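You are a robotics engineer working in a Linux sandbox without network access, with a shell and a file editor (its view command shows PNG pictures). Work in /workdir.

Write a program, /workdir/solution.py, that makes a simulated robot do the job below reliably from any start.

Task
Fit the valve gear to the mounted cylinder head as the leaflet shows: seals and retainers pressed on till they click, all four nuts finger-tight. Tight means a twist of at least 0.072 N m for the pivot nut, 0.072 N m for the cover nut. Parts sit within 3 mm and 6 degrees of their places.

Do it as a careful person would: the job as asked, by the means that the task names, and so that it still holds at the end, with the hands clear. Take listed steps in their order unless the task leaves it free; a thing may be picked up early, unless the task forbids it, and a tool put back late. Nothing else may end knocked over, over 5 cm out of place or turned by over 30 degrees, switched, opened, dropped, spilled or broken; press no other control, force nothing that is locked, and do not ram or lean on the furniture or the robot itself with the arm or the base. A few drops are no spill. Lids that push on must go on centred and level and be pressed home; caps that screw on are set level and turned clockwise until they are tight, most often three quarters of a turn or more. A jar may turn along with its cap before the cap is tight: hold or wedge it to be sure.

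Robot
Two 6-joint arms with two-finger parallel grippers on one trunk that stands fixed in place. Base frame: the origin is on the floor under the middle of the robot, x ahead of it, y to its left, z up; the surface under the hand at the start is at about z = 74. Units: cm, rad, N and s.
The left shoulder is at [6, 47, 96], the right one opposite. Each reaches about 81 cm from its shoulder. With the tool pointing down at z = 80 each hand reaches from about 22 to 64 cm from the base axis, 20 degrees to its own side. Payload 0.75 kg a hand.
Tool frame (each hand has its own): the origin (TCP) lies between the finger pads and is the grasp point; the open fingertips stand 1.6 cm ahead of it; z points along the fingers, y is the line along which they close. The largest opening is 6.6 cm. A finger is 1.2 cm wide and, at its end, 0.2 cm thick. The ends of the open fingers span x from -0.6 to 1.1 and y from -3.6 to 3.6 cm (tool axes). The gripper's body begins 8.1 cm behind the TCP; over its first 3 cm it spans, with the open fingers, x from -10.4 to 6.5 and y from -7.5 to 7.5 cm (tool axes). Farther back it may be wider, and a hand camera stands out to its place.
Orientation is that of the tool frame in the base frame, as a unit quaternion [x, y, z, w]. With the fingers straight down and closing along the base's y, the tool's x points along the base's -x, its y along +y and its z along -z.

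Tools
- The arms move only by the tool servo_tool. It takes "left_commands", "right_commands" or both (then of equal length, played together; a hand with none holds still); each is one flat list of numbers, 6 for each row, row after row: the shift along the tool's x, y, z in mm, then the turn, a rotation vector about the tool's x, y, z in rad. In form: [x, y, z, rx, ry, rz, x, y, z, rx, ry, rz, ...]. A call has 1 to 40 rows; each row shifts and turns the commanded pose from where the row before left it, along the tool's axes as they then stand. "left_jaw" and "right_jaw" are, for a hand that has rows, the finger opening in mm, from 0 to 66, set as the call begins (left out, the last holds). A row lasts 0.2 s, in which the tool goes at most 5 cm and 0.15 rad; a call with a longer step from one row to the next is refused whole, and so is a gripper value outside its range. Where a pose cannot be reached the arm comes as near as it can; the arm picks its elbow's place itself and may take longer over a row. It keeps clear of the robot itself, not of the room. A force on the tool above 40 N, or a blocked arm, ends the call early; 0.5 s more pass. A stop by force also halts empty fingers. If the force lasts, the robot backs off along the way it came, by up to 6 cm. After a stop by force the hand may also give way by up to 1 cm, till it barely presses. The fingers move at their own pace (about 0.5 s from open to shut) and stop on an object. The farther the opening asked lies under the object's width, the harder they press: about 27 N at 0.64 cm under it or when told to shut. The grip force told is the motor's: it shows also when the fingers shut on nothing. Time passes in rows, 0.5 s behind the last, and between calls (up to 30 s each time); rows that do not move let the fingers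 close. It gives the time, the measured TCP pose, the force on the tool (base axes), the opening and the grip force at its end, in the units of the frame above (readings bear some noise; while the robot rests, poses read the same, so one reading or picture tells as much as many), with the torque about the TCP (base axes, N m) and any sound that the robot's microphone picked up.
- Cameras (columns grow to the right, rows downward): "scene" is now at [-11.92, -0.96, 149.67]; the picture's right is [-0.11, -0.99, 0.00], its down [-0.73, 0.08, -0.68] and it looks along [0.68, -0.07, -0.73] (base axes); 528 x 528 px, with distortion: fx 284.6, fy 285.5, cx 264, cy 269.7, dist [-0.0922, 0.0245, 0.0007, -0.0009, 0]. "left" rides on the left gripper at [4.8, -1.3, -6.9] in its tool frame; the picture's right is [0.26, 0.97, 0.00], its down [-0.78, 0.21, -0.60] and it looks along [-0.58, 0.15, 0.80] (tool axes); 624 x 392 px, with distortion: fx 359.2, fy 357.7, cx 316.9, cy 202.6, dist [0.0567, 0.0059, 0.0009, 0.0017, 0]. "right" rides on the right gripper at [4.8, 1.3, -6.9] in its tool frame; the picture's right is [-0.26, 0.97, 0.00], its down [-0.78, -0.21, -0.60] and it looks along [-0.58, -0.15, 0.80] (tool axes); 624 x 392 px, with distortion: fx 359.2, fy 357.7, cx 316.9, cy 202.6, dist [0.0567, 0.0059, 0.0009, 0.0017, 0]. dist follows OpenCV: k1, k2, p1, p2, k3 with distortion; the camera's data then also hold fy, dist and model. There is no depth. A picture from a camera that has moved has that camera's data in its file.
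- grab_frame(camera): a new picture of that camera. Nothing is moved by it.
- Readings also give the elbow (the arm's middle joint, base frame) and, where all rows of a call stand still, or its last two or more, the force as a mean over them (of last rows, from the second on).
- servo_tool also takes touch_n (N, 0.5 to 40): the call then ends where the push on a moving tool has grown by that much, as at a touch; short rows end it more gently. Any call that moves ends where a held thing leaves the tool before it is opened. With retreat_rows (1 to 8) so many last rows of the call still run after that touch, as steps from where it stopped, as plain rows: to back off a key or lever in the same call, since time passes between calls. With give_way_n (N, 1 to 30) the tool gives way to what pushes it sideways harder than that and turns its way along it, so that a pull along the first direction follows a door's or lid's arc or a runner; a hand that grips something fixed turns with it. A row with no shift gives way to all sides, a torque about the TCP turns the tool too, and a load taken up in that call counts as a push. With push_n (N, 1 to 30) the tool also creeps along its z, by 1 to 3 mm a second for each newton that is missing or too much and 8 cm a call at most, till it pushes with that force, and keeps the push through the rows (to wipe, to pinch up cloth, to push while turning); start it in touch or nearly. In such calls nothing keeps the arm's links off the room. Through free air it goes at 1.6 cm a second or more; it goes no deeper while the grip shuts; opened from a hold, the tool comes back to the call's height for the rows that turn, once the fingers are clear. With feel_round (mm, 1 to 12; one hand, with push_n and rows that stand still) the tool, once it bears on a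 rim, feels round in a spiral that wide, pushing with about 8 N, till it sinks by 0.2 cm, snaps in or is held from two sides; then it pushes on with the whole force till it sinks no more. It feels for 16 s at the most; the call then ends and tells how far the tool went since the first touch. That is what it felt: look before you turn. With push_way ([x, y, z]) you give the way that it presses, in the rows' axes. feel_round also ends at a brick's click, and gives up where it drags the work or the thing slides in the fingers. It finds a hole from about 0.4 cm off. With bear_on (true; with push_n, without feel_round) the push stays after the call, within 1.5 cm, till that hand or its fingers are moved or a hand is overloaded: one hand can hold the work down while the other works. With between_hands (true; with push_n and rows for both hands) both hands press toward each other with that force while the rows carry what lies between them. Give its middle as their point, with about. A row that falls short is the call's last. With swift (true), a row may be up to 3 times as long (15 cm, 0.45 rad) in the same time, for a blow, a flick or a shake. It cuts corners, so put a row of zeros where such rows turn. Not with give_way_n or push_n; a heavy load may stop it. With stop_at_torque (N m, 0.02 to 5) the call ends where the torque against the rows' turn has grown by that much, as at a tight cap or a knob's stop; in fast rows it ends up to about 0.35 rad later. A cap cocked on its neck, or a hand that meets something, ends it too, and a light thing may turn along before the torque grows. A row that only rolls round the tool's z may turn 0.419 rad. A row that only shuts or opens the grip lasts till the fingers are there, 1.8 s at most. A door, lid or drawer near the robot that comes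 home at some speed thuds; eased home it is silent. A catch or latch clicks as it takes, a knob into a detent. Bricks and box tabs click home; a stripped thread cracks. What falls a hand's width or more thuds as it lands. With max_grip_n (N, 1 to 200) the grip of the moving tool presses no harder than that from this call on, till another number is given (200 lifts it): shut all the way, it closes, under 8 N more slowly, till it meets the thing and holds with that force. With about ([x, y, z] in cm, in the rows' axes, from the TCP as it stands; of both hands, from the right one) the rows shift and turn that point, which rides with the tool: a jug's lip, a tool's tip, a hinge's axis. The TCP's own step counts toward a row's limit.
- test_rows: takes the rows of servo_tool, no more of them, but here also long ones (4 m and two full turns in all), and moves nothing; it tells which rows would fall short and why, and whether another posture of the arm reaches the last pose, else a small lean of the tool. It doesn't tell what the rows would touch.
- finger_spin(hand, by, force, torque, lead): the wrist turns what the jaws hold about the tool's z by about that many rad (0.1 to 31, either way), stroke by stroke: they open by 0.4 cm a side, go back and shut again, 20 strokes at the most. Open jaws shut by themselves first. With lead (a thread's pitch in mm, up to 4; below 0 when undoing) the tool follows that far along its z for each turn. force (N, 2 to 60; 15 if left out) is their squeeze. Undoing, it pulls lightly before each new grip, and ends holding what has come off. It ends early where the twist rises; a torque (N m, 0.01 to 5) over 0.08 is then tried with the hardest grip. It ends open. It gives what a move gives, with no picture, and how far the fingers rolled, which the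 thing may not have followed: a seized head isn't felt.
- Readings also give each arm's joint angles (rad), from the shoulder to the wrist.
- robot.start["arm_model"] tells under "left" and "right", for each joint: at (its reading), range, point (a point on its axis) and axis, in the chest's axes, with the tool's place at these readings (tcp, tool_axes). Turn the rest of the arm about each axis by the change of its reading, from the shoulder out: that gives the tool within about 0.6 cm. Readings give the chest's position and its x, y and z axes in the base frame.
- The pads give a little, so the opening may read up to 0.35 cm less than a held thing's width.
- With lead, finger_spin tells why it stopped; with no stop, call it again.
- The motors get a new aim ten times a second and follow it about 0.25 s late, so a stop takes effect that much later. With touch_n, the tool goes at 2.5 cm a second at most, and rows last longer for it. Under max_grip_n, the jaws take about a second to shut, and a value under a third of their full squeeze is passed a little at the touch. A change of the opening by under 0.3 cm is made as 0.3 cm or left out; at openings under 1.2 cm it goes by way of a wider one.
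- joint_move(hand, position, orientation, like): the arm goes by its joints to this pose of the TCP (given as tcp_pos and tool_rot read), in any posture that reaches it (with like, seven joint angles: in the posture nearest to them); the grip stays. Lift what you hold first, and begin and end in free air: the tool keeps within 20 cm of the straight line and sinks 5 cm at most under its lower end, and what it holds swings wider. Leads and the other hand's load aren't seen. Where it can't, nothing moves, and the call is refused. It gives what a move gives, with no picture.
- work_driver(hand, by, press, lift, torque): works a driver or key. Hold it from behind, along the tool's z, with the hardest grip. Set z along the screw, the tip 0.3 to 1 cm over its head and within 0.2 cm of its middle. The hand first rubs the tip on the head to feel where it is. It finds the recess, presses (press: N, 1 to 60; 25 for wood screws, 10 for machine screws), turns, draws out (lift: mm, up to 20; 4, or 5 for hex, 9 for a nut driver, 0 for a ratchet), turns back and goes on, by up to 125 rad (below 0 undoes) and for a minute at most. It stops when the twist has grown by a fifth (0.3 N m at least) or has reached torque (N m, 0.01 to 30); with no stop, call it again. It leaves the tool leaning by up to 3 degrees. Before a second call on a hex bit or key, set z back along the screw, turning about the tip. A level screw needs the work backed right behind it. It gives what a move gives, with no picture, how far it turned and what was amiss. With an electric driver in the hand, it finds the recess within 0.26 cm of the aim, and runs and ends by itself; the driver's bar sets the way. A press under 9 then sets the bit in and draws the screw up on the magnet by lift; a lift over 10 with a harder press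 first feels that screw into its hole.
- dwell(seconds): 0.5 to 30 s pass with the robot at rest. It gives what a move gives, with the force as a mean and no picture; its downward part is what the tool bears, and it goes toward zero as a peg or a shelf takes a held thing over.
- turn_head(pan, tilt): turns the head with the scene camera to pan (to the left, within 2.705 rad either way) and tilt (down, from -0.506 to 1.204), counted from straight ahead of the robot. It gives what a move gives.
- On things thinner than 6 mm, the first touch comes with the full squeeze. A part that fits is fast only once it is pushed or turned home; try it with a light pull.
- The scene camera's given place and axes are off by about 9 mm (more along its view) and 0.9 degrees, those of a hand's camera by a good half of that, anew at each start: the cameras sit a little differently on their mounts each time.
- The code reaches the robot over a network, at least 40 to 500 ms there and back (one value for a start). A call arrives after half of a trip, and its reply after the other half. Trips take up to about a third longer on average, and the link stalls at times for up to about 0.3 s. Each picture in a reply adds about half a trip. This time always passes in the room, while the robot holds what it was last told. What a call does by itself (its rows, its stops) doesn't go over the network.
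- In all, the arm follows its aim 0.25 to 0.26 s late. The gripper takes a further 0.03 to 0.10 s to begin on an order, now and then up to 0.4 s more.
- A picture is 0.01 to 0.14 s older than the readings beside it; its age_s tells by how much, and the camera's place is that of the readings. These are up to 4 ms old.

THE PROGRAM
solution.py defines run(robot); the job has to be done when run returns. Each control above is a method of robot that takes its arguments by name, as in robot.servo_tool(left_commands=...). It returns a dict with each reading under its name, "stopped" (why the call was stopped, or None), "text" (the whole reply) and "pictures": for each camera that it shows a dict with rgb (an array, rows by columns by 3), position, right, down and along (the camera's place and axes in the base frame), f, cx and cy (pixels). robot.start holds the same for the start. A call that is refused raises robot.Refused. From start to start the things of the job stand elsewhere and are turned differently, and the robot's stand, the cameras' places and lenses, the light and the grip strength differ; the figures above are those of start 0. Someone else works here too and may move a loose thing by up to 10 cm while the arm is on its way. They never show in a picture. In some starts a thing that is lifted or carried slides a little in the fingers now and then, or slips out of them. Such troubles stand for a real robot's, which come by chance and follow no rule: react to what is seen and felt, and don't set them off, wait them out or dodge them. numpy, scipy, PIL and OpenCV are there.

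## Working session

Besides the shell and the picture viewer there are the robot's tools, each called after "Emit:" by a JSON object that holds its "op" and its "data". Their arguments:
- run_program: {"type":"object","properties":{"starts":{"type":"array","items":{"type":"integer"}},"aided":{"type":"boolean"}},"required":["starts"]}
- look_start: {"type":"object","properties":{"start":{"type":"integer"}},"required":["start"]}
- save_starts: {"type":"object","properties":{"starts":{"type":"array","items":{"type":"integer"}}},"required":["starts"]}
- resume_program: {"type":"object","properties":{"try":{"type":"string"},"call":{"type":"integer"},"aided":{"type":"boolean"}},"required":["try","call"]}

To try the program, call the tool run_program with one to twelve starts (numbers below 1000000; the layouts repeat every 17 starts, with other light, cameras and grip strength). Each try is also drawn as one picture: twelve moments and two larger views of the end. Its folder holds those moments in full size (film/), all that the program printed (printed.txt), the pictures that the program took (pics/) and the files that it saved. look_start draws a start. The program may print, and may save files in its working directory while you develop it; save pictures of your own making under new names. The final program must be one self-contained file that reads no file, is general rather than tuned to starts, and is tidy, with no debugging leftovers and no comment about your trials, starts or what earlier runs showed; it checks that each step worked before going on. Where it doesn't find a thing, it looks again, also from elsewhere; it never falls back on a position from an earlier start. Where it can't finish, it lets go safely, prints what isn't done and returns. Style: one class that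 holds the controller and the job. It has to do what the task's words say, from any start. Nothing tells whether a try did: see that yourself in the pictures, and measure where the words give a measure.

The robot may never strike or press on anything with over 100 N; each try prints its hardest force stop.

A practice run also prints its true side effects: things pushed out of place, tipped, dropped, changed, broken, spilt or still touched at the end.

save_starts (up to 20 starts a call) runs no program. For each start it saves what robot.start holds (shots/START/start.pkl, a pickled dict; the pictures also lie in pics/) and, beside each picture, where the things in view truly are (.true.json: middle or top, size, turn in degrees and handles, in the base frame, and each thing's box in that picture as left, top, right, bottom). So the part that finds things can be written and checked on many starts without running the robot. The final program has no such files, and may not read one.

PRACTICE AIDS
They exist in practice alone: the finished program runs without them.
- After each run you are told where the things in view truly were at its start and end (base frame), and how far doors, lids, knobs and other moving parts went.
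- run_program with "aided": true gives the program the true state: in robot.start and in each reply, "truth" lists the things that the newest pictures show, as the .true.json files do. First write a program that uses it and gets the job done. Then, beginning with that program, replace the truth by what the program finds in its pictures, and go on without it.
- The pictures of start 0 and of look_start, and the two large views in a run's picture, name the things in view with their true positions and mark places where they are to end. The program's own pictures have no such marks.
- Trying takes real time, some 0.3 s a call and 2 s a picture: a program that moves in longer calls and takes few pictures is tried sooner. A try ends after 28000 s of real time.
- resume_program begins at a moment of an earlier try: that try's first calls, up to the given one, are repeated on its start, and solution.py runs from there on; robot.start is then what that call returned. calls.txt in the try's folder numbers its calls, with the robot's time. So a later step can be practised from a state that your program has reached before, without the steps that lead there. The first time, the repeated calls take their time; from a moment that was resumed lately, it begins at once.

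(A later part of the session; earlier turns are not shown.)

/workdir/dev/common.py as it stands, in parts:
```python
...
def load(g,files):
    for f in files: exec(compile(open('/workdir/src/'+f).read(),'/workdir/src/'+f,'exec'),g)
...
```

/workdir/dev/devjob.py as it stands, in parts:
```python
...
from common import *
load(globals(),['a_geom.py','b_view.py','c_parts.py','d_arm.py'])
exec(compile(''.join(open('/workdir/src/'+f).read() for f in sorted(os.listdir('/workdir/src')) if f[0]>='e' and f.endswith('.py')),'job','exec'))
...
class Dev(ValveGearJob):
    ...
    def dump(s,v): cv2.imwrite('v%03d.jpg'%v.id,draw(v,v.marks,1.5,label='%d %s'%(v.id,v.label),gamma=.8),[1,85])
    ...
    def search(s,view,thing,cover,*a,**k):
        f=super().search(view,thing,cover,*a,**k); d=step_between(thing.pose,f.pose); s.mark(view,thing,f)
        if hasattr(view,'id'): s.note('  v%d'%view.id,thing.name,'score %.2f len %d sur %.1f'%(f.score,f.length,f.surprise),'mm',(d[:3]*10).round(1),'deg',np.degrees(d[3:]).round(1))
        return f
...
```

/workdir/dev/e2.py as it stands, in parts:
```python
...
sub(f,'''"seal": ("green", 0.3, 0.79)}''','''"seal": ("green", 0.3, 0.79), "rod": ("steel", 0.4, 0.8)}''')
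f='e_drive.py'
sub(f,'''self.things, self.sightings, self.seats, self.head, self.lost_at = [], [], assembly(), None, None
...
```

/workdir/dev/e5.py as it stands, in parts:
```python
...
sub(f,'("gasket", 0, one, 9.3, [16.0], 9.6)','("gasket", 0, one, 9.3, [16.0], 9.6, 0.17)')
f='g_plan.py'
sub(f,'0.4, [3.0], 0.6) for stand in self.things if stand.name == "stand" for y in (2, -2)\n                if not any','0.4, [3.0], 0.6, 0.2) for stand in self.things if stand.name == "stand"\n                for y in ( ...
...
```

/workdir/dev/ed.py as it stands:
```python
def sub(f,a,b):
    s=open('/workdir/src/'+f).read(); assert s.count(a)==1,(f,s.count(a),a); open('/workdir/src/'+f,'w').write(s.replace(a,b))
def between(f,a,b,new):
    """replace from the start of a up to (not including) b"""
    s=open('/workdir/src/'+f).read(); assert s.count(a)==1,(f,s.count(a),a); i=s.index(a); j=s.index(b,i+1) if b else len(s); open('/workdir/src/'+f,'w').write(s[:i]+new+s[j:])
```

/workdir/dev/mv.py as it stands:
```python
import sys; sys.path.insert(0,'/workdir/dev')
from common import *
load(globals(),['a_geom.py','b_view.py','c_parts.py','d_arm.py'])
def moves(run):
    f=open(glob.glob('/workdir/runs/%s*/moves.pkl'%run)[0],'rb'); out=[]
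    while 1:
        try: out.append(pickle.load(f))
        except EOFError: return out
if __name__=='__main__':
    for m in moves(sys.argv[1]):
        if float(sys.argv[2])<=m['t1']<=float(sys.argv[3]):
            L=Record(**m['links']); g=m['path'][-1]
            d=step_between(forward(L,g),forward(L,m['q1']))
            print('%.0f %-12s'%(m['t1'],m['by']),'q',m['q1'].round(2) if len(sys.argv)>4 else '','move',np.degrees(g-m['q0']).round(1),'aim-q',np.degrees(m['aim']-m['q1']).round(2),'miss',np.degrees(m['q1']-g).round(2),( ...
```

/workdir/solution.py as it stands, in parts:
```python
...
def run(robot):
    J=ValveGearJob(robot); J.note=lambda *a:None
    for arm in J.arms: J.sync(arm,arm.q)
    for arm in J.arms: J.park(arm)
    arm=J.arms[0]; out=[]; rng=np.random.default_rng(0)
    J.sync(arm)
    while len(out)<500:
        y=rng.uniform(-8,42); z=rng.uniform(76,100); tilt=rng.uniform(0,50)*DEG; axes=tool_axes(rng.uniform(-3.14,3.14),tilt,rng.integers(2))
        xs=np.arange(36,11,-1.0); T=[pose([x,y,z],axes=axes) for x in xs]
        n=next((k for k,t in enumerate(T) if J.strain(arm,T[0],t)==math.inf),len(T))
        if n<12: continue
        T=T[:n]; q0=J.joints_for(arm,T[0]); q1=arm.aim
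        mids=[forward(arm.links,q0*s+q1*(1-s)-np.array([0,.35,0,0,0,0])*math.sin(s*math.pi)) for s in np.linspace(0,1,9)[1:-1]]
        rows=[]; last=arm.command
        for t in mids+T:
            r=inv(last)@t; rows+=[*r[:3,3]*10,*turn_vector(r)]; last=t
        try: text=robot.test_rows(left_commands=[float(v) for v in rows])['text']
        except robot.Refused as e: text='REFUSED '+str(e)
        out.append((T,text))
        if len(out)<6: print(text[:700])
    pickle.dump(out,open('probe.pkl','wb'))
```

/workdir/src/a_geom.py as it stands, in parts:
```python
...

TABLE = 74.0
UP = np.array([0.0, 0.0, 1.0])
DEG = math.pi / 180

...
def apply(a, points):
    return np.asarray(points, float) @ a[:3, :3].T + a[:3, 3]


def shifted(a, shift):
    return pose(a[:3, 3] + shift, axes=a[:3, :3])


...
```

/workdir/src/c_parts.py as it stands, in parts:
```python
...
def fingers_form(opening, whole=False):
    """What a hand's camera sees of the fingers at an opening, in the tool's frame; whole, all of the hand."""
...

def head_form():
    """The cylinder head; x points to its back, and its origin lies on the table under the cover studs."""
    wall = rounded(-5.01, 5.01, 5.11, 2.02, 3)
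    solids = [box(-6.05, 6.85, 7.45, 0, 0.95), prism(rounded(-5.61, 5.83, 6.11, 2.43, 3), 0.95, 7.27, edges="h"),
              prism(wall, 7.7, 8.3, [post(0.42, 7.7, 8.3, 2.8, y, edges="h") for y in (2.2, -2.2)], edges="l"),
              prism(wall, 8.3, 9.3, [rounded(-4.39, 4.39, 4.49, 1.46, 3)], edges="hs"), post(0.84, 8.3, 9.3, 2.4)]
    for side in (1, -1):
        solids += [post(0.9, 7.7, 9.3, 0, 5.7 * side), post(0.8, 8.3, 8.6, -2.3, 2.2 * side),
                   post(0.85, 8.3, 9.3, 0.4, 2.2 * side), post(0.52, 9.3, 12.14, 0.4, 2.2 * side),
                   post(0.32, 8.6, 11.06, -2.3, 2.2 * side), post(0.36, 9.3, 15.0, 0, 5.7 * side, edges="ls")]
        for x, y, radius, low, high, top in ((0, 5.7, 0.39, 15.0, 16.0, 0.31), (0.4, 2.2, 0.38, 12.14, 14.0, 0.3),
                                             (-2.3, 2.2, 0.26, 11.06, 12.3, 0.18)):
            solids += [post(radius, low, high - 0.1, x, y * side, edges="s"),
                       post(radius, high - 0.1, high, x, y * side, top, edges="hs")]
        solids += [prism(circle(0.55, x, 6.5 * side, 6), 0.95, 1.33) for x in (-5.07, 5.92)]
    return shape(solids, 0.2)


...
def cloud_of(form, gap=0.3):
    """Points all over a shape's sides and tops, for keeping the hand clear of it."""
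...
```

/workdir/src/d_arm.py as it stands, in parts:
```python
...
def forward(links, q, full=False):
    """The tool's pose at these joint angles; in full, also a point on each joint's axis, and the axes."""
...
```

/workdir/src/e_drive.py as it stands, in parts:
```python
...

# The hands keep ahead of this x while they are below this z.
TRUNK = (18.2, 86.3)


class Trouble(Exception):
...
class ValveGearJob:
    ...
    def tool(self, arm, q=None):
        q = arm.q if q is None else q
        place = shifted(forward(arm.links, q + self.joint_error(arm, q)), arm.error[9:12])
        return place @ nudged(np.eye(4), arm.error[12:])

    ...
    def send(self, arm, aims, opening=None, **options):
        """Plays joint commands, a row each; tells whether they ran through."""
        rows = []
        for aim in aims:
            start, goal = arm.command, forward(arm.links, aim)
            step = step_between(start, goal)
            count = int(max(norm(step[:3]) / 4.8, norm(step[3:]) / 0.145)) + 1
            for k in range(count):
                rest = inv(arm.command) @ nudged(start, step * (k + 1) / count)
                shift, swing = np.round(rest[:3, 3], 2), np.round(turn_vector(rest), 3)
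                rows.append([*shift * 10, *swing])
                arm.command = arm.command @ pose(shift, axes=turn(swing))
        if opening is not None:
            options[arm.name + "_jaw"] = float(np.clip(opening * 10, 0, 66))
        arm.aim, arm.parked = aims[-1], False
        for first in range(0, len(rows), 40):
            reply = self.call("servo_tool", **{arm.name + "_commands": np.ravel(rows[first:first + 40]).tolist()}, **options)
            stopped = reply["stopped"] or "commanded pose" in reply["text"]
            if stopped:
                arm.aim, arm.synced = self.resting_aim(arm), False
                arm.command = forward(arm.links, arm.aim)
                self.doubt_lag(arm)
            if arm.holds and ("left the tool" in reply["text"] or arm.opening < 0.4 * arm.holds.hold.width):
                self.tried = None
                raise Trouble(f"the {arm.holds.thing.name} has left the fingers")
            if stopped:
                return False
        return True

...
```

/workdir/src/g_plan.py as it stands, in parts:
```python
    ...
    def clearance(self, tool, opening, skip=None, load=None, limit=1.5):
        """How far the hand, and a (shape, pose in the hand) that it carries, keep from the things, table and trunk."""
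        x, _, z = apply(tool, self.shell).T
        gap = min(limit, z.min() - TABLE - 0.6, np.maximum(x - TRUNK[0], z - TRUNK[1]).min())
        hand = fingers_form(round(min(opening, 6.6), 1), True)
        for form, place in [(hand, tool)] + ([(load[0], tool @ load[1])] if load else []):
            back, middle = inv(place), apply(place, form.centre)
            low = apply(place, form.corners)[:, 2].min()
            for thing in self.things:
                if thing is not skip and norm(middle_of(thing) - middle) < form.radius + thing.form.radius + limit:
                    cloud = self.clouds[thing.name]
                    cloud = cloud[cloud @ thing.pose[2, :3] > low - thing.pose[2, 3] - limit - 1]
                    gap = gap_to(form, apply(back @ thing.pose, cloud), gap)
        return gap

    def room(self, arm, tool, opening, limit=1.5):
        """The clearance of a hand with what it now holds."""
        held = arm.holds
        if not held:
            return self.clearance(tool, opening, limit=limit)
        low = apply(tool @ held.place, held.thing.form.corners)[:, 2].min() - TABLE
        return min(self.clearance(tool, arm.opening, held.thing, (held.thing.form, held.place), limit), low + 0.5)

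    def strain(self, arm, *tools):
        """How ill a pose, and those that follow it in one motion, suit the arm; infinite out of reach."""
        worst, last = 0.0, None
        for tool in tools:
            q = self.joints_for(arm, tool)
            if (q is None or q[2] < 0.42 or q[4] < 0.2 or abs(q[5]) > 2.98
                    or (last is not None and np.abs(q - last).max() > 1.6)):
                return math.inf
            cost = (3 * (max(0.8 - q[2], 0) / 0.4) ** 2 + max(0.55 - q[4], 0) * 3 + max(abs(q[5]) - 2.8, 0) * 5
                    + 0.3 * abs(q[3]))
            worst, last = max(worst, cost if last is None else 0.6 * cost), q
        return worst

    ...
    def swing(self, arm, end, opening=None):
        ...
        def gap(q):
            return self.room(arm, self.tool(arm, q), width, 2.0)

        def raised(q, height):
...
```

Emit:
{"op": "run_program", "data": {"starts": [0]}}

```text
start 0: the program ran to its end; ended at 181 s after 505 calls; force stops 0; side effects: none; picture: runs/034_start0/film.png
truly, at the start (base frame, cm): valve spring middle [29.8, 29.0, 75.5], turned 35.0 degrees; push rod middle [35.5, 21.0, 79.8], turned -90.0 degrees; rocker arm middle [25.1, -30.4, 74.5], turned 128.0 degrees; valve spring middle [39.3, -17.7, 75.5], turned -2.0 degrees; push rod middle [35.5, 17.0, 79.8], turned -90.0 degrees; rocker arm middle [32.1, -10.5, 74.5], turned -69.0 degrees; guide plate middle [32.9, -32.7, 74.8], turned 180.0 degrees; cork gasket middle [47.6, -27.0, 74.6], turned -92.0 degrees; rocker cover middle [45.6, 18.8, 77.5], turned 89.0 degrees; stem seal middle [36.9, 26.8, 74.4], turned 13.0 degrees; spring retainer middle [30.5, 2.7, 74.4], turned -173.0 degrees; spring retainer middle [24.7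, -36.7, 74.4], turned -62.0 degrees; pivot nut middle [51.7, 8.1, 74.6], turned 44.0 degrees; pivot nut middle [30.3, 20.6, 74.6], turned -176.0 degrees; cover nut middle [55.9, -16.1, 74.5], turned -88.0 degrees; cover nut middle [40.4, 7.4, 74.5], turned 50.0 degrees
truly, at the end (base frame, cm): valve spring middle [29.8, 29.0, 75.5], turned 35.0 degrees; push rod middle [35.5, 21.0, 79.8], turned -90.0 degrees; rocker arm middle [25.1, -30.4, 74.5], turned 128.0 degrees; valve spring middle [39.3, -17.7, 75.5], turned -2.0 degrees; push rod middle [35.5, 17.0, 79.8], turned -90.0 degrees; rocker arm middle [32.1, -10.5, 74.5], turned -69.0 degrees; guide plate middle [32.9, -32.7, 74.8], turned 180.0 degrees; cork gasket middle [47.6, -27.0, 74.6], turned -92.0 degrees; rocker cover middle [45.6, 18.8, 77.5], turned 89.0 degrees; stem seal middle [36.9, 26.8, 74.4], turned 13.0 degrees; spring retainer middle [30.5, 2.7, 74.4], turned -173.0 degrees; spring retainer middle [24.7, -36.7, 74.4], turned -62.0 degrees; pivot nut middle [51.7, 8.1, 74.6], turned 44.0 degrees; pivot nut middle [30.3, 20.6, 74.6], turned -176.0 degrees; cover nut middle [40.4, 7.4, 74.5], turned 50.0 degrees; steel plate middle [32.5, 50.0, 74.9], turned -90.0 degrees
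left hand would fall short: row 25, 26, 27, 28, 29, 30, 31, 32 (row 25: the arm would meet the robot's body; short by 0.4 cm and 0.0 rad; no clear posture reaches the last pose from here)
left hand would fall short: row 26, 27, 28, 29, 30, 31, 32 (row 26: the arm would meet the robot's body; short by 1.1 cm and 0.0 rad; no clear posture reaches the last pose from here)
every row is in reach
left hand would fall short: row 17, 18, 19, 20, 21, 22, 23, 24, 25, 26, 27, 28, 29, 30, 31, 32 (row 17: the arm would meet the robot's body; short by 0.5 cm and 0.0 rad; no clear posture reaches the last pose from here)
every row is in reach
```

```bash
cd /workdir; cat > dev/trunk2.py <<'E'
exec(open('/workdir/dev/mv.py').read().split("if __name__")[0])
import re
from scipy.optimize import least_squares
out=pickle.load(open('/workdir/runs/034_start0/probe.pkl','rb'))
hand=cloud_of(fingers_form(6.6,True),1.0)
B=[];OK=[]
for T,text in out:
    m=re.search(r'\(row (\d+): ([^;]*); short by ([\d.]+) cm',text)
    if not m: OK+=T; continue
    k=int(m[1])-8
    if k<1 or 'body' not in m[2]: continue
    OK+=T[:k]; B.append(shifted(T[k],[float(m[3]),0,0]))
print(len(B),len(OK))
for T in sorted(B,key=lambda T:T[2,3])[::6]:
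    P=apply(T,hand); d=np.maximum(P[:,0]-18.2,P[:,2]-86.3); k=np.argmin(d)
    print(T[:3,3].round(1),T[:3,2].round(2),'x',T[:3,0].round(2),'gap',d[k].round(1),P[k].round(1),hand[k].round(1))
pickle.dump((B,OK),open('/workdir/dev/trunk.pkl','wb'))
E
OMP_NUM_THREADS=1 python3 dev/trunk2.py
```

```text
238 9659
[32.1 -1.4 76.1] [ 0.32 -0.14 -0.94] x [ 0.86 -0.38  0.35] gap -0.8 [17.4  1.2 85.3] [-10.4   3.5 -13.6]
[20.6 35.1 76.3] [-0.17  0.03 -0.99] x [-0.97  0.15  0.17] gap -2.6 [15.5 33.4 83.7] [ 6.  -2.4 -6.5]
[22.5  8.9 76.5] [-0.29  0.31 -0.91] x [-0.62  0.66  0.42] gap -0.3 [17.9  4.6 82.5] [ 2.5 -6.4 -5.5]
[24.1 40.  76.8] [-0.06  0.1  -0.99] x [-0.49  0.86  0.12] gap -1.2 [16.9 37.3 85.1] [ 2.1 -7.6 -8.1]
[23.5 -1.9 77.2] [-0.16 -0.51 -0.85] x [ 0.26  0.81 -0.53] gap -1.0 [17.2  3.3 84.9] [-1.5 -7.6 -8.1]
[21.8 13.7 77.6] [-0.43 -0.61 -0.66] x [-0.38 -0.55  0.75] gap -0.4 [17.8 19.  82.1] [ 2.   6.3 -4.6]
[24.2 -7.9 77.9] [-0.11 -0.55 -0.83] x [-0.16 -0.81  0.56] gap -0.8 [17.4 -2.9 85.3] [ 1.2  7.6 -8.1]
[21.  37.7 78. ] [-0.62 -0.43 -0.65] x [ 0.54  0.37 -0.76] gap -0.4 [17.8 39.6 77.4] [-0.6 -3.4  1.6]
[23.8 22.4 78.2] [-0.07  0.2  -0.98] x [ 0.32 -0.92 -0.21] gap -0.8 [17.4 21.4 85. ] [-2.6  6.4 -6.4]
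[24.8 17.  78.3] [ 0.06  0.11 -0.99] x [0.46 0.88 0.12] gap -0.8 [17.4 16.8 85.2] [-2.7 -6.4 -7.2]
[26.1 -1.2 78.7] [ 0.4   0.18 -0.9 ] x [-0.82 -0.38 -0.44] gap -2.1 [16.1 -3.2 84.2] [ 6.5  2.4 -9.3]
[23.7 -0.5 79. ] [-0.02 -0.32 -0.95] x [-0.07 -0.94  0.32] gap -0.9 [17.3 -0.6 85. ] [ 2.5  6.4 -5.5]
[23.8 30.8 79.4] [-0.01 -0.07 -1.  ] x [-0.08 -0.99  0.07] gap -0.9 [17.3 29.2 85. ] [ 2.5  6.4 -5.5]
[31.7 14.3 79.7] [ 0.59 -0.49 -0.65] x [ 0.5  -0.41  0.76] gap -2.2 [16.  22.7 81.5] [ -9.9   3.5 -14.5]
[24.6 13.7 80. ] [ 0.14 -0.24 -0.96] x [-0.47  0.84 -0.28] gap -1.1 [17.1 14.1 84.6] [ 2.5 -6.4 -5.5]
[25.6  4.4 80.4] [ 0.4  -0.36 -0.84] x [-0.62  0.57 -0.54] gap -1.6 [16.2  9.7 84.7] [ 6.5 -2.4 -9.3]
[23.8  5.4 80.5] [ 0.03  0.24 -0.97] x [-0.12 -0.96 -0.24] gap -1.1 [17.   2.4 85.2] [ 2.5  6.4 -5.5]
[21.4 27.3 80.7] [-0.39  0.32 -0.87] x [-0.67  0.55  0.5 ] gap -0.4 [17.8 22.5 85.5] [ 2.2 -6.  -4.3]
[22.4 24.2 81.1] [-0.08 -0.08 -0.99] x [-0.7  -0.71  0.11] gap -0.8 [17.4 27.3 85.3] [ 1.8  5.7 -4. ]
[21.8 31.1 81.5] [ 0.14  0.07 -0.99] x [-0.89 -0.43 -0.15] gap -1.0 [17.2 35.2 85.2] [ 1.8  5.7 -4. ]
[20.9 31.4 81.7] [-0.65 -0.25 -0.72] x [-0.67 -0.26  0.69] gap 0.1 [18.3 34.  81. ] [0.6 3.4 1.6]
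[22.7 36.6 82.2] [ 0. -0. -1.] x [ 0.4  -0.92  0.  ] gap -0.9 [17.  36.3 85.4] [-2.   5.4 -3.2]
[22.9 40.5 82.4] [-0.03  0.54 -0.84] x [-0.05  0.84  0.55] gap -1.1 [16.9 36.  85.2] [-1.9 -6.3 -4.6]
[23.  26.  82.6] [-0.05 -0.67 -0.74] x [-0.05 -0.74  0.67] gap -1.2 [17.  31.  84.8] [-1.9  6.3 -4.6]
[21.9 22.8 82.8] [-0.22  0.35 -0.91] x [-0.49  0.77  0.41] gap -0.7 [17.5 20.4 85.5] [ 1.4 -5.  -2.4]
[22.  21.  83.2] [-0.17 -0.53 -0.83] x [-0.26 -0.79  0.55] gap -0.7 [17.5 22.3 85.2] [ 1.2  4.7 -1.6]
[21.4 35.4 83.6] [ 0.36  0.24 -0.9 ] x [-0.75 -0.5  -0.43] gap -1.2 [16.7 38.3 85.1] [ 1.4  5.  -2.4]
[22.  11.  83.8] [ 0.27  0.39 -0.88] x [-0.5  -0.72 -0.48] gap -1.1 [17.1 12.2 84.7] [ 1.2  4.7 -1.6]
[20.  32.4 84. ] [-0.44 -0.16 -0.88] x [ 0.83  0.3  -0.47] gap -0.5 [17.7 35.2 82.8] [-0.6 -3.4  1.6]
[20.3 33.7 84.2] [-0.36 -0.19 -0.91] x [ 0.81  0.42 -0.41] gap -0.6 [17.6 37.2 85.4] [-1.2 -4.4 -0.8]
[19.8  0.1 84.5] [-0.01  0.   -1.  ] x [ 0.9  -0.43 -0.01] gap -1.0 [16.9 -3.4 85.3] [-1.2  4.4 -0.8]
[21.4 27.4 84.6] [ 0.05  0.16 -0.99] x [0.28 0.95 0.16] gap -1.1 [16.8 27.4 85.2] [-1.2 -4.4 -0.8]
[19.  19.3 84.9] [-0.5  -0.05 -0.86] x [-0.86 -0.09  0.5 ] gap -0.8 [17.4 22.6 83.8] [0.6 3.4 1.6]
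[20.4  8.  85.1] [ 0.43  0.56 -0.71] x [-0.43 -0.56 -0.71] gap -1.4 [16.8  9.9 84.5] [0.9 4.1 0. ]
[21.4 34.  85.3] [ 0.11 -0.64 -0.76] x [-0.13  0.75 -0.65] gap -1.1 [16.8 34.6 85.2] [ 1.1 -4.4 -0.8]
[17.4 34.4 86.2] [ 0.23  0.05 -0.97] x [-0.95 -0.21 -0.24] gap -1.7 [16.5 37.6 84.5] [0.6 3.4 1.6]
[13.7 35.7 87.3] [-0.07  0.71 -0.7 ] x [-0.07  0.7   0.71] gap -0.5 [10.3 36.1 85.8] [-0.6 -3.4  1.6]
[20.  40.9 89.1] [ 0.02  0.04 -1.  ] x [-0.53 -0.84 -0.05] gap 1.2 [16.9 42.3 87.5] [0.6 3.4 1.6]
[16.5 37.7 90.4] [ 0.08  0.03 -1.  ] x [0.94 0.32 0.09] gap 2.4 [15.  40.7 88.7] [-0.6 -3.4  1.6]
[13.3 38.8 92.4] [-0.27  0.17 -0.95] x [-0.8   0.51  0.32] gap 4.4 [11.5 35.9 90.7] [-0.6 -3.4  1.6]
```

```bash
cd /workdir; sed -i 's/    J.sync(arm)$/    J.grip(arm,1.0,6); J.sync(arm)/; s/len(out)<500/len(out)<250/' solution.py; grep -n "J.grip" solution.py
```

```text
8:    J.grip(arm,1.0,6); J.sync(arm)
```

Emit:
{"op": "run_program", "data": {"starts": [0]}}

```text
start 0: the program ran to its end; ended at 98 s after 256 calls; force stops 0; side effects: none; picture: runs/035_start0/film.png
truly, at the start (base frame, cm): valve spring middle [29.8, 29.0, 75.5], turned 35.0 degrees; push rod middle [35.5, 21.0, 79.8], turned -90.0 degrees; rocker arm middle [25.1, -30.4, 74.5], turned 128.0 degrees; valve spring middle [39.3, -17.7, 75.5], turned -2.0 degrees; push rod middle [35.5, 17.0, 79.8], turned -90.0 degrees; rocker arm middle [32.1, -10.5, 74.5], turned -69.0 degrees; guide plate middle [32.9, -32.7, 74.8], turned 180.0 degrees; cork gasket middle [47.6, -27.0, 74.6], turned -92.0 degrees; rocker cover middle [45.6, 18.8, 77.5], turned 89.0 degrees; stem seal middle [36.9, 26.8, 74.4], turned 13.0 degrees; spring retainer middle [30.5, 2.7, 74.4], turned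 -173.0 degrees; spring retainer middle [24.7, -36.7, 74.4], turned -62.0 degrees; pivot nut middle [51.7, 8.1, 74.6], turned 44.0 degrees; pivot nut middle [30.3, 20.6, 74.6], turned -176.0 degrees; cover nut middle [55.9, -16.1, 74.5], turned -88.0 degrees; cover nut middle [40.4, 7.4, 74.5], turned 50.0 degrees
truly, at the end (base frame, cm): valve spring middle [29.8, 29.0, 75.5], turned 35.0 degrees; push rod middle [35.5, 21.0, 79.8], turned -90.0 degrees; rocker arm middle [25.1, -30.4, 74.5], turned 128.0 degrees; valve spring middle [39.3, -17.7, 75.5], turned -2.0 degrees; push rod middle [35.5, 17.0, 79.8], turned -90.0 degrees; rocker arm middle [32.1, -10.5, 74.5], turned -69.0 degrees; guide plate middle [32.9, -32.7, 74.8], turned 180.0 degrees; cork gasket middle [47.6, -27.0, 74.6], turned -92.0 degrees; rocker cover middle [45.6, 18.8, 77.5], turned 89.0 degrees; stem seal middle [36.9, 26.8, 74.4], turned 13.0 degrees; spring retainer middle [30.5, 2.7, 74.4], turned -173.0 degrees; spring retainer middle [24.7, -36.7, 74.4], turned -62.0 degrees; pivot nut middle [51.7, 8.1, 74.6], turned 44.0 degrees; pivot nut middle [30.3, 20.6, 74.6], turned -176.0 degrees; cover nut middle [40.4, 7.4, 74.5], turned 50.0 degrees; steel plate middle [32.5, 50.0, 74.9], turned -90.0 degrees
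left hand would fall short: row 26, 27, 28, 29, 30, 31, 32 (row 26: the arm would meet the robot's body; short by 1.1 cm and 0.0 rad; no clear posture reaches the last pose from here)
left hand would fall short: row 26, 27, 28, 29, 30, 31, 32 (row 26: the arm would meet the robot's body; short by 1.1 cm and 0.0 rad; no clear posture reaches the last pose from here; it does with the tool turned by [0.192, -0.14, 0.105] rad about the base axes)
every row is in reach
left hand would fall short: row 17, 18, 19, 20, 21, 22, 23, 24, 25, 26, 27, 28, 29, 30, 31, 32 (row 17: the arm would meet the robot's body; short by 0.5 cm and 0.0 rad; no clear posture reaches the last pose from here)
every row is in reach
```

```bash
cd /workdir; sed -e 's/034_start0/035_start0/; s/6.6,True/1.0,True/; s/trunk.pkl/trunk1.pkl/; s/::6/::4/' dev/trunk2.py > dev/trunk3.py; OMP_NUM_THREADS=1 python3 dev/trunk3.py
```

```text
108 5133
[32.1 -1.4 76.1] [ 0.32 -0.14 -0.94] x [ 0.86 -0.38  0.35] gap -0.8 [17.4  1.2 85.3] [-10.4   3.5 -13.6]
[28.2 11.  76.3] [ 0.66 -0.02 -0.75] x [-0.75  0.02 -0.66] gap -1.2 [16.6  8.4 85.1] [  2.8  -2.9 -14.2]
[21.6 40.  76.8] [-0.06  0.1  -0.99] x [-0.49  0.86  0.12] gap -1.6 [16.2 34.1 84.7] [-1.5 -7.6 -8.1]
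[21.7 -1.6 77.8] [-0.04  0.05 -1.  ] x [-0.68  0.73  0.06] gap -1.7 [16.5  0.5 84.6] [ 5.5 -2.4 -6.5]
[19.6 41.9 77.9] [-0.47  0.33 -0.82] x [-0.67  0.47  0.58] gap -0.5 [17.7 34.  85.7] [ 2.1 -7.6 -8.1]
[19.9 20.5 78.3] [-0.3  -0.15 -0.94] x [ 0.84  0.42 -0.33] gap -0.5 [17.7 23.3 83.4] [-2.4 -3.5 -4.6]
[26.1 -1.2 78.7] [ 0.4   0.18 -0.9 ] x [-0.82 -0.38 -0.44] gap -2.1 [16.1 -3.2 84.2] [ 6.5  2.4 -9.3]
[20.8 -0.5 79. ] [-0.02 -0.32 -0.95] x [-0.07 -0.94  0.32] gap -1.0 [17.2 -0.8 85. ] [ 2.5  3.6 -5.5]
[20.6 22.  79.5] [-0.2   0.24 -0.95] x [-0.6   0.74  0.31] gap -0.9 [17.3 20.5 84.7] [ 2.5 -3.5 -4.6]
[27.5 28.5 80.2] [ 0.66  0.18 -0.73] x [-0.7  -0.19 -0.68] gap -2.0 [16.2 27.9 82.6] [ 6.5  2.4 -9.3]
[28.2 20.2 80.6] [ 0.62 -0.08 -0.78] x [-0.78  0.1  -0.62] gap -1.1 [17.1 19.2 83.9] [ 6.5 -2.4 -9.3]
[20.4 24.2 81.1] [-0.08 -0.08 -0.99] x [-0.7  -0.71  0.11] gap -0.8 [17.4 25.3 85.3] [ 1.8  2.9 -4. ]
[19.9 31.4 81.7] [-0.65 -0.25 -0.72] x [-0.67 -0.26  0.69] gap 0.1 [18.3 31.3 81. ] [0.6 0.6 1.6]
[28.1 24.6 82. ] [ 0.68 -0.27 -0.69] x [-0.64  0.25 -0.73] gap -1.4 [16.8 26.5 83.6] [ 6.5 -2.4 -9.3]
[20.1 40.5 82.4] [-0.03  0.54 -0.84] x [-0.05  0.84  0.55] gap -1.3 [16.9 35.8 84.9] [-2.4 -3.5 -4.6]
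[19.8 24.6 82.6] [-0.54  0.2  -0.82] x [-0.77  0.28  0.58] gap 0.1 [18.3 24.6 81.6] [ 0.6 -0.6  1.6]
[19.5 31.3 83. ] [-0.   -0.05 -1.  ] x [ 0.08  1.   -0.05] gap -0.9 [17.3 31.5 85.4] [-0.1 -2.2 -2.4]
[19.2 41.7 83.6] [-0.12  0.11 -0.99] x [ 0.72 -0.68 -0.16] gap -0.9 [17.  41.1 85.4] [-1.4  1.9 -1.6]
[19.8 11.  83.8] [ 0.27  0.39 -0.88] x [-0.5  -0.72 -0.48] gap -1.0 [17.2 10.5 84.7] [ 1.2  1.9 -1.6]
[19.1 32.4 84. ] [-0.44 -0.16 -0.88] x [ 0.83  0.3  -0.47] gap -0.5 [17.7 32.5 82.8] [-0.6 -0.6  1.6]
[18.4 18.4 84.5] [ 0.24  0.47 -0.85] x [0.38 0.76 0.53] gap -1.7 [16.3 17.9 84.6] [-1.2 -1.6 -0.8]
[19.1 24.5 84.8] [-0.27 -0.41 -0.87] x [-0.48 -0.73  0.49] gap -0.6 [17.6 24.5 85.3] [0.9 1.3 0. ]
[18.3 18.7 85.1] [ 0.15  0.56 -0.81] x [0.21 0.79 0.58] gap -1.3 [16.9 18.3 84.5] [-0.9 -1.3  0. ]
[18.6 20.7 85.5] [-0.68  0.35 -0.65] x [ 0.57 -0.3  -0.76] gap -1.3 [16.9 20.9 84.8] [-0.6  0.6  1.6]
[19.5 37.  86.7] [ 0.12 -0.33 -0.94] x [ 0.33 -0.88  0.35] gap 0.1 [18.  37.3 86.4] [-0.9  1.3  0. ]
[12.4 36.2 89.8] [ 0.01 -0.36 -0.93] x [-0.01  0.93 -0.36] gap 1.8 [11.8 36.1 88.1] [ 0.6 -0.6  1.6]
[19.1 37.6 90.6] [ 0.57  0.16 -0.8 ] x [0.77 0.22 0.59] gap 2.6 [19.4 38.3 88.9] [-0.6 -0.6  1.6]
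```

```bash
cd /workdir; python3 - <<'E'
import sys; sys.path.insert(0,'dev')
from ed import *
sub('c_parts.py','''def head_form():''','''@functools.lru_cache(maxsize=10)
def hand_cloud(opening):
    return cloud_of(fingers_form(opening, True), 1.5)


def trunk_gap(tool, opening):
    """How far a hand keeps from the robot's own trunk."""
    x, _, z = apply(tool, hand_cloud(min(math.ceil(opening), 6.6))).T
    return np.maximum(x - TRUNK[0], z - TRUNK[1]).min()


def head_form():''')
sub('e_drive.py','''
# The hands keep ahead of this x while they are below this z.
TRUNK = (18.2, 86.3)
''','')
sub('a_geom.py','''TABLE = 74.0
''','''TABLE = 74.0
TRUNK = (18.2, 86.3)  # the hands keep ahead of this x while they are below this z
''')
sub('g_plan.py','''        x, _, z = apply(tool, self.shell).T
        gap = min(limit, z.min() - TABLE - 0.6, np.maximum(x - TRUNK[0], z - TRUNK[1]).min())
''','''        gap = min(limit, apply(tool, self.shell)[:, 2].min() - TABLE - 0.6, trunk_gap(tool, opening))
''')
sub('g_plan.py','''            if (q is None or q[2] < 0.42 or q[4] < 0.2 or abs(q[5]) > 2.98
                    or (last is not None and np.abs(q - last).max() > 1.6)):
                return math.inf
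''','''            if (q is None or q[2] < 0.42 or q[4] < 0.2 or abs(q[5]) > 2.98
                    or (last is not None and np.abs(q - last).max() > 1.6)
                    or (tool[0, 3] < 36 and trunk_gap(forward(arm.links, q), 3) < -0.3)):
                return math.inf
''')
sub('g_plan.py','''            return self.room(arm, self.tool(arm, q), width, 2.0)
''','''            return min(self.room(arm, self.tool(arm, q), width, 2.0), trunk_gap(forward(arm.links, q), width) + 0.5)
''')
sub('e_drive.py','''            stopped = reply["stopped"] or "commanded pose" in reply["text"]
''','''            stopped = reply["stopped"] or "commanded pose" in reply["text"] or "out of reach" in reply["text"]
''')
E
grep -n "DROP\|TROUBLE\|examined\|PLAN\|belief" runs/033_start11/log.txt | cut -c1-250 | sed -n 1,60p
```

```text
87:252 #79 DROP retainer 2.4
92:272 #88    examined retainer [30.86 -2.49 74.45] [1.03 0.96 0.98 0.97] [0.66 0.65 0.67 0.64] 0.0 TRUE [-14.1  -4.6   0. ] yaw -113 tilt 0
94:272 #88   belief [([43.5, -33.7, 74.4], 0, np.float64(1.05)), ([30.8, -2.5, 74.4], 0, np.float64(1.12))]
103:292 #99 TROUBLE the rocker has left the fingers
109:316 #108    examined rocker [ 35.16 -14.03  74.5 ] [1.03 1.18 1.04 1.2 ] [0.71 0.65 0.8  0.7 ] [0.65 0.47 0.75 0.64] [0.81 0.53 0.81 0.52] 0.0 TRUE [ -9.7 -16.3   0. ] yaw 180 tilt 0
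119:340 #119 DROP rocker 2.67
124:368 #129    examined rocker [36.38 14.87 74.5 ] [1.01 1.18 1.04 1.25] [0.62 0.5  0.66 0.57] [0.63 0.53 0.64 0.59] [0.81 0.55 0.92 0.65] 0.0 TRUE [-8.5 12.5  0. ] yaw -116 tilt 0
126:368 #129   belief [([56.9, -2.8, 74.5], 0, np.float64(1.1)), ([36.3, 14.9, 74.5], 0, np.float64(1.05))]
132:401 #143 DROP pivot nut 3.59
137:419 #152    examined pivot nut [ 38.83 -12.48  74.7 ] [0.65 0.55 0.65 0.57] [0.82 0.66 0.83 0.67] 90.0 TRUE [ -6.1 -14.7  -0.3] yaw 150 tilt 90
139:419 #152   belief [([42.7, -6.7, 74.6], 0, np.float64(1.04)), ([38.9, -12.5, 74.7], 90, np.float64(0.88))]
140:419 #152 PLAN pivot nut [ 39.17 -11.94] right t80 B c1.7 at[-0.  -0.5] h-119>0 RIGHT
142:428 #155 TROUBLE the pivot nut is no longer where it was
148:447 #162    examined pivot nut [ 38.8  -12.42  74.7 ] [0.59 0.53 0.56 0.48] [0.69 0.58 0.68 0.62] 90.0 TRUE [ -6.1 -14.7  -0.3] yaw 150 tilt 90
150:447 #162   belief [([42.7, -6.7, 74.6], 0, np.float64(1.04)), ([38.7, -12.4, 74.7], 90, np.float64(0.83))]
151:447 #162 PLAN pivot nut [ 38.98 -11.88] right t80 B c1.7 at[-0.  -0.5] h-117>0 RIGHT
153:451 #164 TROUBLE the pivot nut is no longer where it was
159:469 #171    examined pivot nut [ 38.86 -12.47  74.7 ] [0.59 0.54 0.58 0.51] [0.73 0.61 0.68 0.61] 90.0 TRUE [ -6.1 -14.7  -0.3] yaw 150 tilt 90
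161:469 #171   belief [([42.7, -6.7, 74.6], 0, np.float64(1.04)), ([38.8, -12.4, 74.7], 90, np.float64(0.87))]
162:469 #171 PLAN pivot nut [ 39.01 -11.89] right t80 A c1.7 at[-0.  -0.5] h-115>0 RIGHT
169:480 #175 TROUBLE the pivot nut is no longer where it was
175:501 #183    examined pivot nut [ 38.56 -12.31  74.7 ] [0.56 0.5  0.61 0.54] [0.76 0.65 0.68 0.61] 90.0 TRUE [ -6.1 -14.7  -0.3] yaw 150 tilt 90
177:501 #183   belief [([42.7, -6.7, 74.6], 0, np.float64(1.04)), ([38.9, -12.5, 74.7], 90, np.float64(0.86))]
178:501 #183 PLAN pivot nut [ 38.53 -13.03] right t100 A c1.8 at[ 0.  -0.5] h56>0 RIGHT
180:504 #185 TROUBLE the pivot nut is no longer where it was
186:522 #192    examined pivot nut [ 38.63 -12.35  74.7 ] [0.58 0.52 0.61 0.55] [0.66 0.6  0.67 0.6 ] None TRUE [ -6.1 -14.7  -0.3] yaw 150 tilt 90
203:558 #202   belief [([42.7, -6.7, 74.6], 0, np.float64(1.04))]
208:577 #212 DROP cover nut 3.02
213:596 #221    examined cover nut [ 36.99 -13.51  74.5 ] [1.04 0.98 1.05 0.99] [0.36 0.31 0.46 0.38] [0.65 0.52 0.66 0.59] 0.0 TRUE [ -7.9 -15.8   0. ] yaw 95 tilt 0
216:602 #225    examined pivot nut [ 38.94 -12.35  74.7 ] [0.55 0.5  0.58 0.53] [0.76 0.66 0.65 0.58] 90.0 TRUE [ -6.  -14.6  -0.3] yaw 149 tilt 90
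218:602 #225   belief [([28.7, -30.3, 74.5], 0, np.float64(1.09)), ([36.9, -13.3, 74.5], 0, np.float64(1.05))]
225:618 #235 DROP plate 3.48
230:641 #244    examined plate [ 29.32 -10.8   74.78] [0.98 0.84 1.01 0.83] [0.81 0.43 0.63 0.27] [0.41 0.14 0.56 0.21] [0.4  0.13 0.5  0.18] 0.0 TRUE [-15.1  -12.11   0.  ] yaw -117 tilt 0
232:641 #244   belief [([29.3, -10.8, 74.8], 0, np.float64(1.03))]
237:664 #255 DROP rod 4.55
243:684 #264    examined rod [32.1  11.26 74.3 ] [0.77 0.56 0.68 0.54] 90.0 TRUE [-12.8   9.1  -0.1] yaw -82 tilt 90
245:684 #264   belief [([35.2, 26.3, 79.9], 0, 1.0), ([32.0, 11.3, 74.3], 90, np.float64(0.8))]
246:684 #264 PLAN rod [31.12 16.65] left t60 B c5.1 at[0. 0.] h99>0 
263:736 #287   belief [([35.2, 26.2, 79.9], 0, 1.0), ([35.2, 22.2, 79.9], 0, 1.0)]
269:756 #297 DROP rocker 4.58
274:779 #306    examined rocker [33.68  4.43 74.5 ] [1.03 1.06 1.11 1.13] [0.67 0.55 0.57 0.37] [0.63 0.62 0.56 0.43] [0.66 0.45 0.93 0.71] 0.0 TRUE [-11.1   2.2   0. ] yaw 119 tilt 0
276:779 #306   belief [([56.9, -2.8, 74.5], 0, np.float64(1.1)), ([33.8, 4.3, 74.5], 0, np.float64(1.11))]
285:800 #316 DROP retainer 3.97
290:822 #325    examined retainer [30.91 -5.36 74.45] [1.03 0.77 0.9  0.63] [0.85 0.85 0.99 0.95] 180.0 TRUE [-14.3  -4.8   3.5] yaw 136 tilt 46
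292:822 #325   belief [([43.5, -33.7, 74.4], 0, np.float64(1.05)), ([31.4, -5.6, 74.4], 180, np.float64(1.01))]
293:822 #325 PLAN retainer [31.43 -5.6 ] left t145 B c11.5 at[0.2 0.1] h150>0 RIGHT
298:836 #327 TROUBLE the retainer lies otherwise than it seemed from afar
300:840 #329   belief [([43.5, -33.7, 74.4], 0, np.float64(1.05)), ([31.1, -5.6, 74.4], 180, np.float64(1.01))]
301:840 #329 PLAN retainer [31.05 -5.6 ] right t135 B c11.0 at[ 0.  -0.4] h-90>0 RIGHT
322:916 #358    examined retainer [40.56 45.3  74.45] [0.5  0.3  0.51 0.36] [0.37 0.28 0.37 0.35] None TRUE [-14.6  -4.6  -0.4] yaw -100 tilt 90
330:929 #362   belief [([43.5, -33.7, 74.4], 0, np.float64(1.05))]
333:943 #367 TROUBLE the cover nut is no longer where it was
339:960 #375    examined cover nut [ 38.   -31.24  74.5 ] [1.05 1.02 1.05 1.04] [0.6  0.51 0.52 0.43] [0.69 0.62 0.72 0.66] 0.0 TRUE [ -7.9 -15.8   0. ] yaw 95 tilt 0
342:968 #379    examined retainer [30.18 -1.9  74.45] [0.86 0.61 0.47 0.31] [0.47 0.46 0.52 0.5 ] 0.0 TRUE [-14.6  -4.6  -0.4] yaw -100 tilt 90
348:987 #389 DROP cover nut 3.68
353:1020 #400    examined cover nut [33.47 15.65 74.77] [0.64 0.59 0.62 0.47] [0.58 0.52 0.62 0.5 ] [0.8  0.73 0.8  0.52] 105.0 TRUE [-11.2  13.5  -0.6] yaw 89 tilt 106
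370:1060 #410   belief [([36.9, -13.3, 74.5], 0, np.float64(1.05)), ([33.6, 15.7, 74.8], 105, np.float64(0.85))]
371:1060 #410 PLAN cover nut [34.07 15.83] left t65 B c1.9 at[-0.  -0.5] h-170>0 RIGHT
383:1105 #431    examined cover nut [34.64 13.16 74.5 ] [1.04 1.   1.05 1.02] [0.69 0.59 0.63 0.55] [0.8  0.72 0.64 0.49] 0.0 TRUE [-10.1  11.    0. ] yaw -6 tilt 0
400:1137 #441   belief [([36.9, -13.3, 74.5], 0, np.float64(1.05)), ([34.8, 13.1, 74.5], 0, np.float64(1.05))]
```

```bash
cd /workdir; sed -n '140,142p;151,153p;162,169p;178,180p' runs/033_start11/log.txt | cut -c1-200; cat dev/crop.py
```

```text
419 #152 PLAN pivot nut [ 39.17 -11.94] right t80 B c1.7 at[-0.  -0.5] h-119>0 RIGHT
428 #155   v51 pivot nut score 0.52 len 59 sur 0.4 mm [-0.8  1.3 -1.3] deg [-0.1 -0.8  1.3]
428 #155 TROUBLE the pivot nut is no longer where it was
447 #162 PLAN pivot nut [ 38.98 -11.88] right t80 B c1.7 at[-0.  -0.5] h-117>0 RIGHT
451 #164   v55 pivot nut score 0.50 len 59 sur 0.5 mm [ 1.   0.8 -0.9] deg [ 1.3  0.9 -1.5]
451 #164 TROUBLE the pivot nut is no longer where it was
469 #171 PLAN pivot nut [ 39.01 -11.89] right t80 A c1.7 at[-0.  -0.5] h-115>0 RIGHT
477 #173   v59 pivot nut score 0.64 len 60 sur 0.5 mm [0.2 0.3 1.2] deg [-0.5  0.9 -4.9]
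477 #173   v59 head score 0.00 len 0 sur 0.0 mm [0. 0. 0.] deg [0. 0. 0.]
477 #173   v59 sticks score 0.92 len 66 sur 2.5 mm [-0.5 -0.7 -2.2] deg [-0.1 -1.  -0.1]
477 #173   v59 spring score 0.74 len 30 sur 2.6 mm [-1.7  2.8 -3. ] deg [1.7 1.4 0.1]
477 #173   v59 gasket score 0.95 len 49 sur 1.4 mm [ 0.4 -2.   4.6] deg [-3.7 -6.5 -0.7]
480 #175   v60 pivot nut score 0.50 len 85 sur 0.6 mm [ 0.1 -0.3 -0.7] deg [-0.7 -0.6 -0.4]
480 #175 TROUBLE the pivot nut is no longer where it was
501 #183 PLAN pivot nut [ 38.53 -13.03] right t100 A c1.8 at[ 0.  -0.5] h56>0 RIGHT
504 #185   v64 pivot nut score 0.53 len 63 sur 1.6 mm [-0.3  1.5 -0.5] deg [3.3 4.4 4.2]
504 #185 TROUBLE the pivot nut is no longer where it was
exec(open('/workdir/dev/devjob.py').read())
def load_view(path):
    d=Loader(open(path,'rb')).load(); v=view_of(d['picture']); v.pose=d['pose']; v.held=[(fingers_form(round(d['opening'],2)),inv(d['mount']))]; v.d=d
    return v
def crop(v,point,half=2.5,size=300):
    c=project(v,np.array(point,float)); r=half*v.f/norm(point-v.pose[:3,3]); s=size/(2*r)
    M=np.array([[s,0,size/2-s*c[0]],[0,s,size/2-s*c[1]]]); im=cv2.warpAffine(v.rgb,M,(size,size),flags=cv2.INTER_CUBIC)
    return (255*(im.clip(0,255)/255)**.8).astype(np.uint8)[...,::-1].copy()
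if __name__=='__main__':
    tiles=[]
    for a in sys.argv[1:]:
        run,n,name=a.split(':'); v=load_view('/workdir/runs/%s/v%03d.pkl'%(run,int(n)))
        for t in v.d['truth']:
            if NAME.get(t['name'])==name:
                im=crop(v,np.array(t['centre'])+[.35,-.3,0],3.8 if name in('rocker','plate') else 2.2); cv2.putText(im,'%s t%d d%d'%(n,t['tilt'],norm(t['centre']-v.pose[:3,3])),(4,16),0,.55,(0,255,255),1); tiles.append(im)
    while len(tiles)%5: tiles.append(0*tiles[0])
    cv2.imwrite('/workdir/dev/out.jpg',np.vstack([np.hstack(tiles[k:k+5]) for k in range(0,len(tiles),5)]))
```

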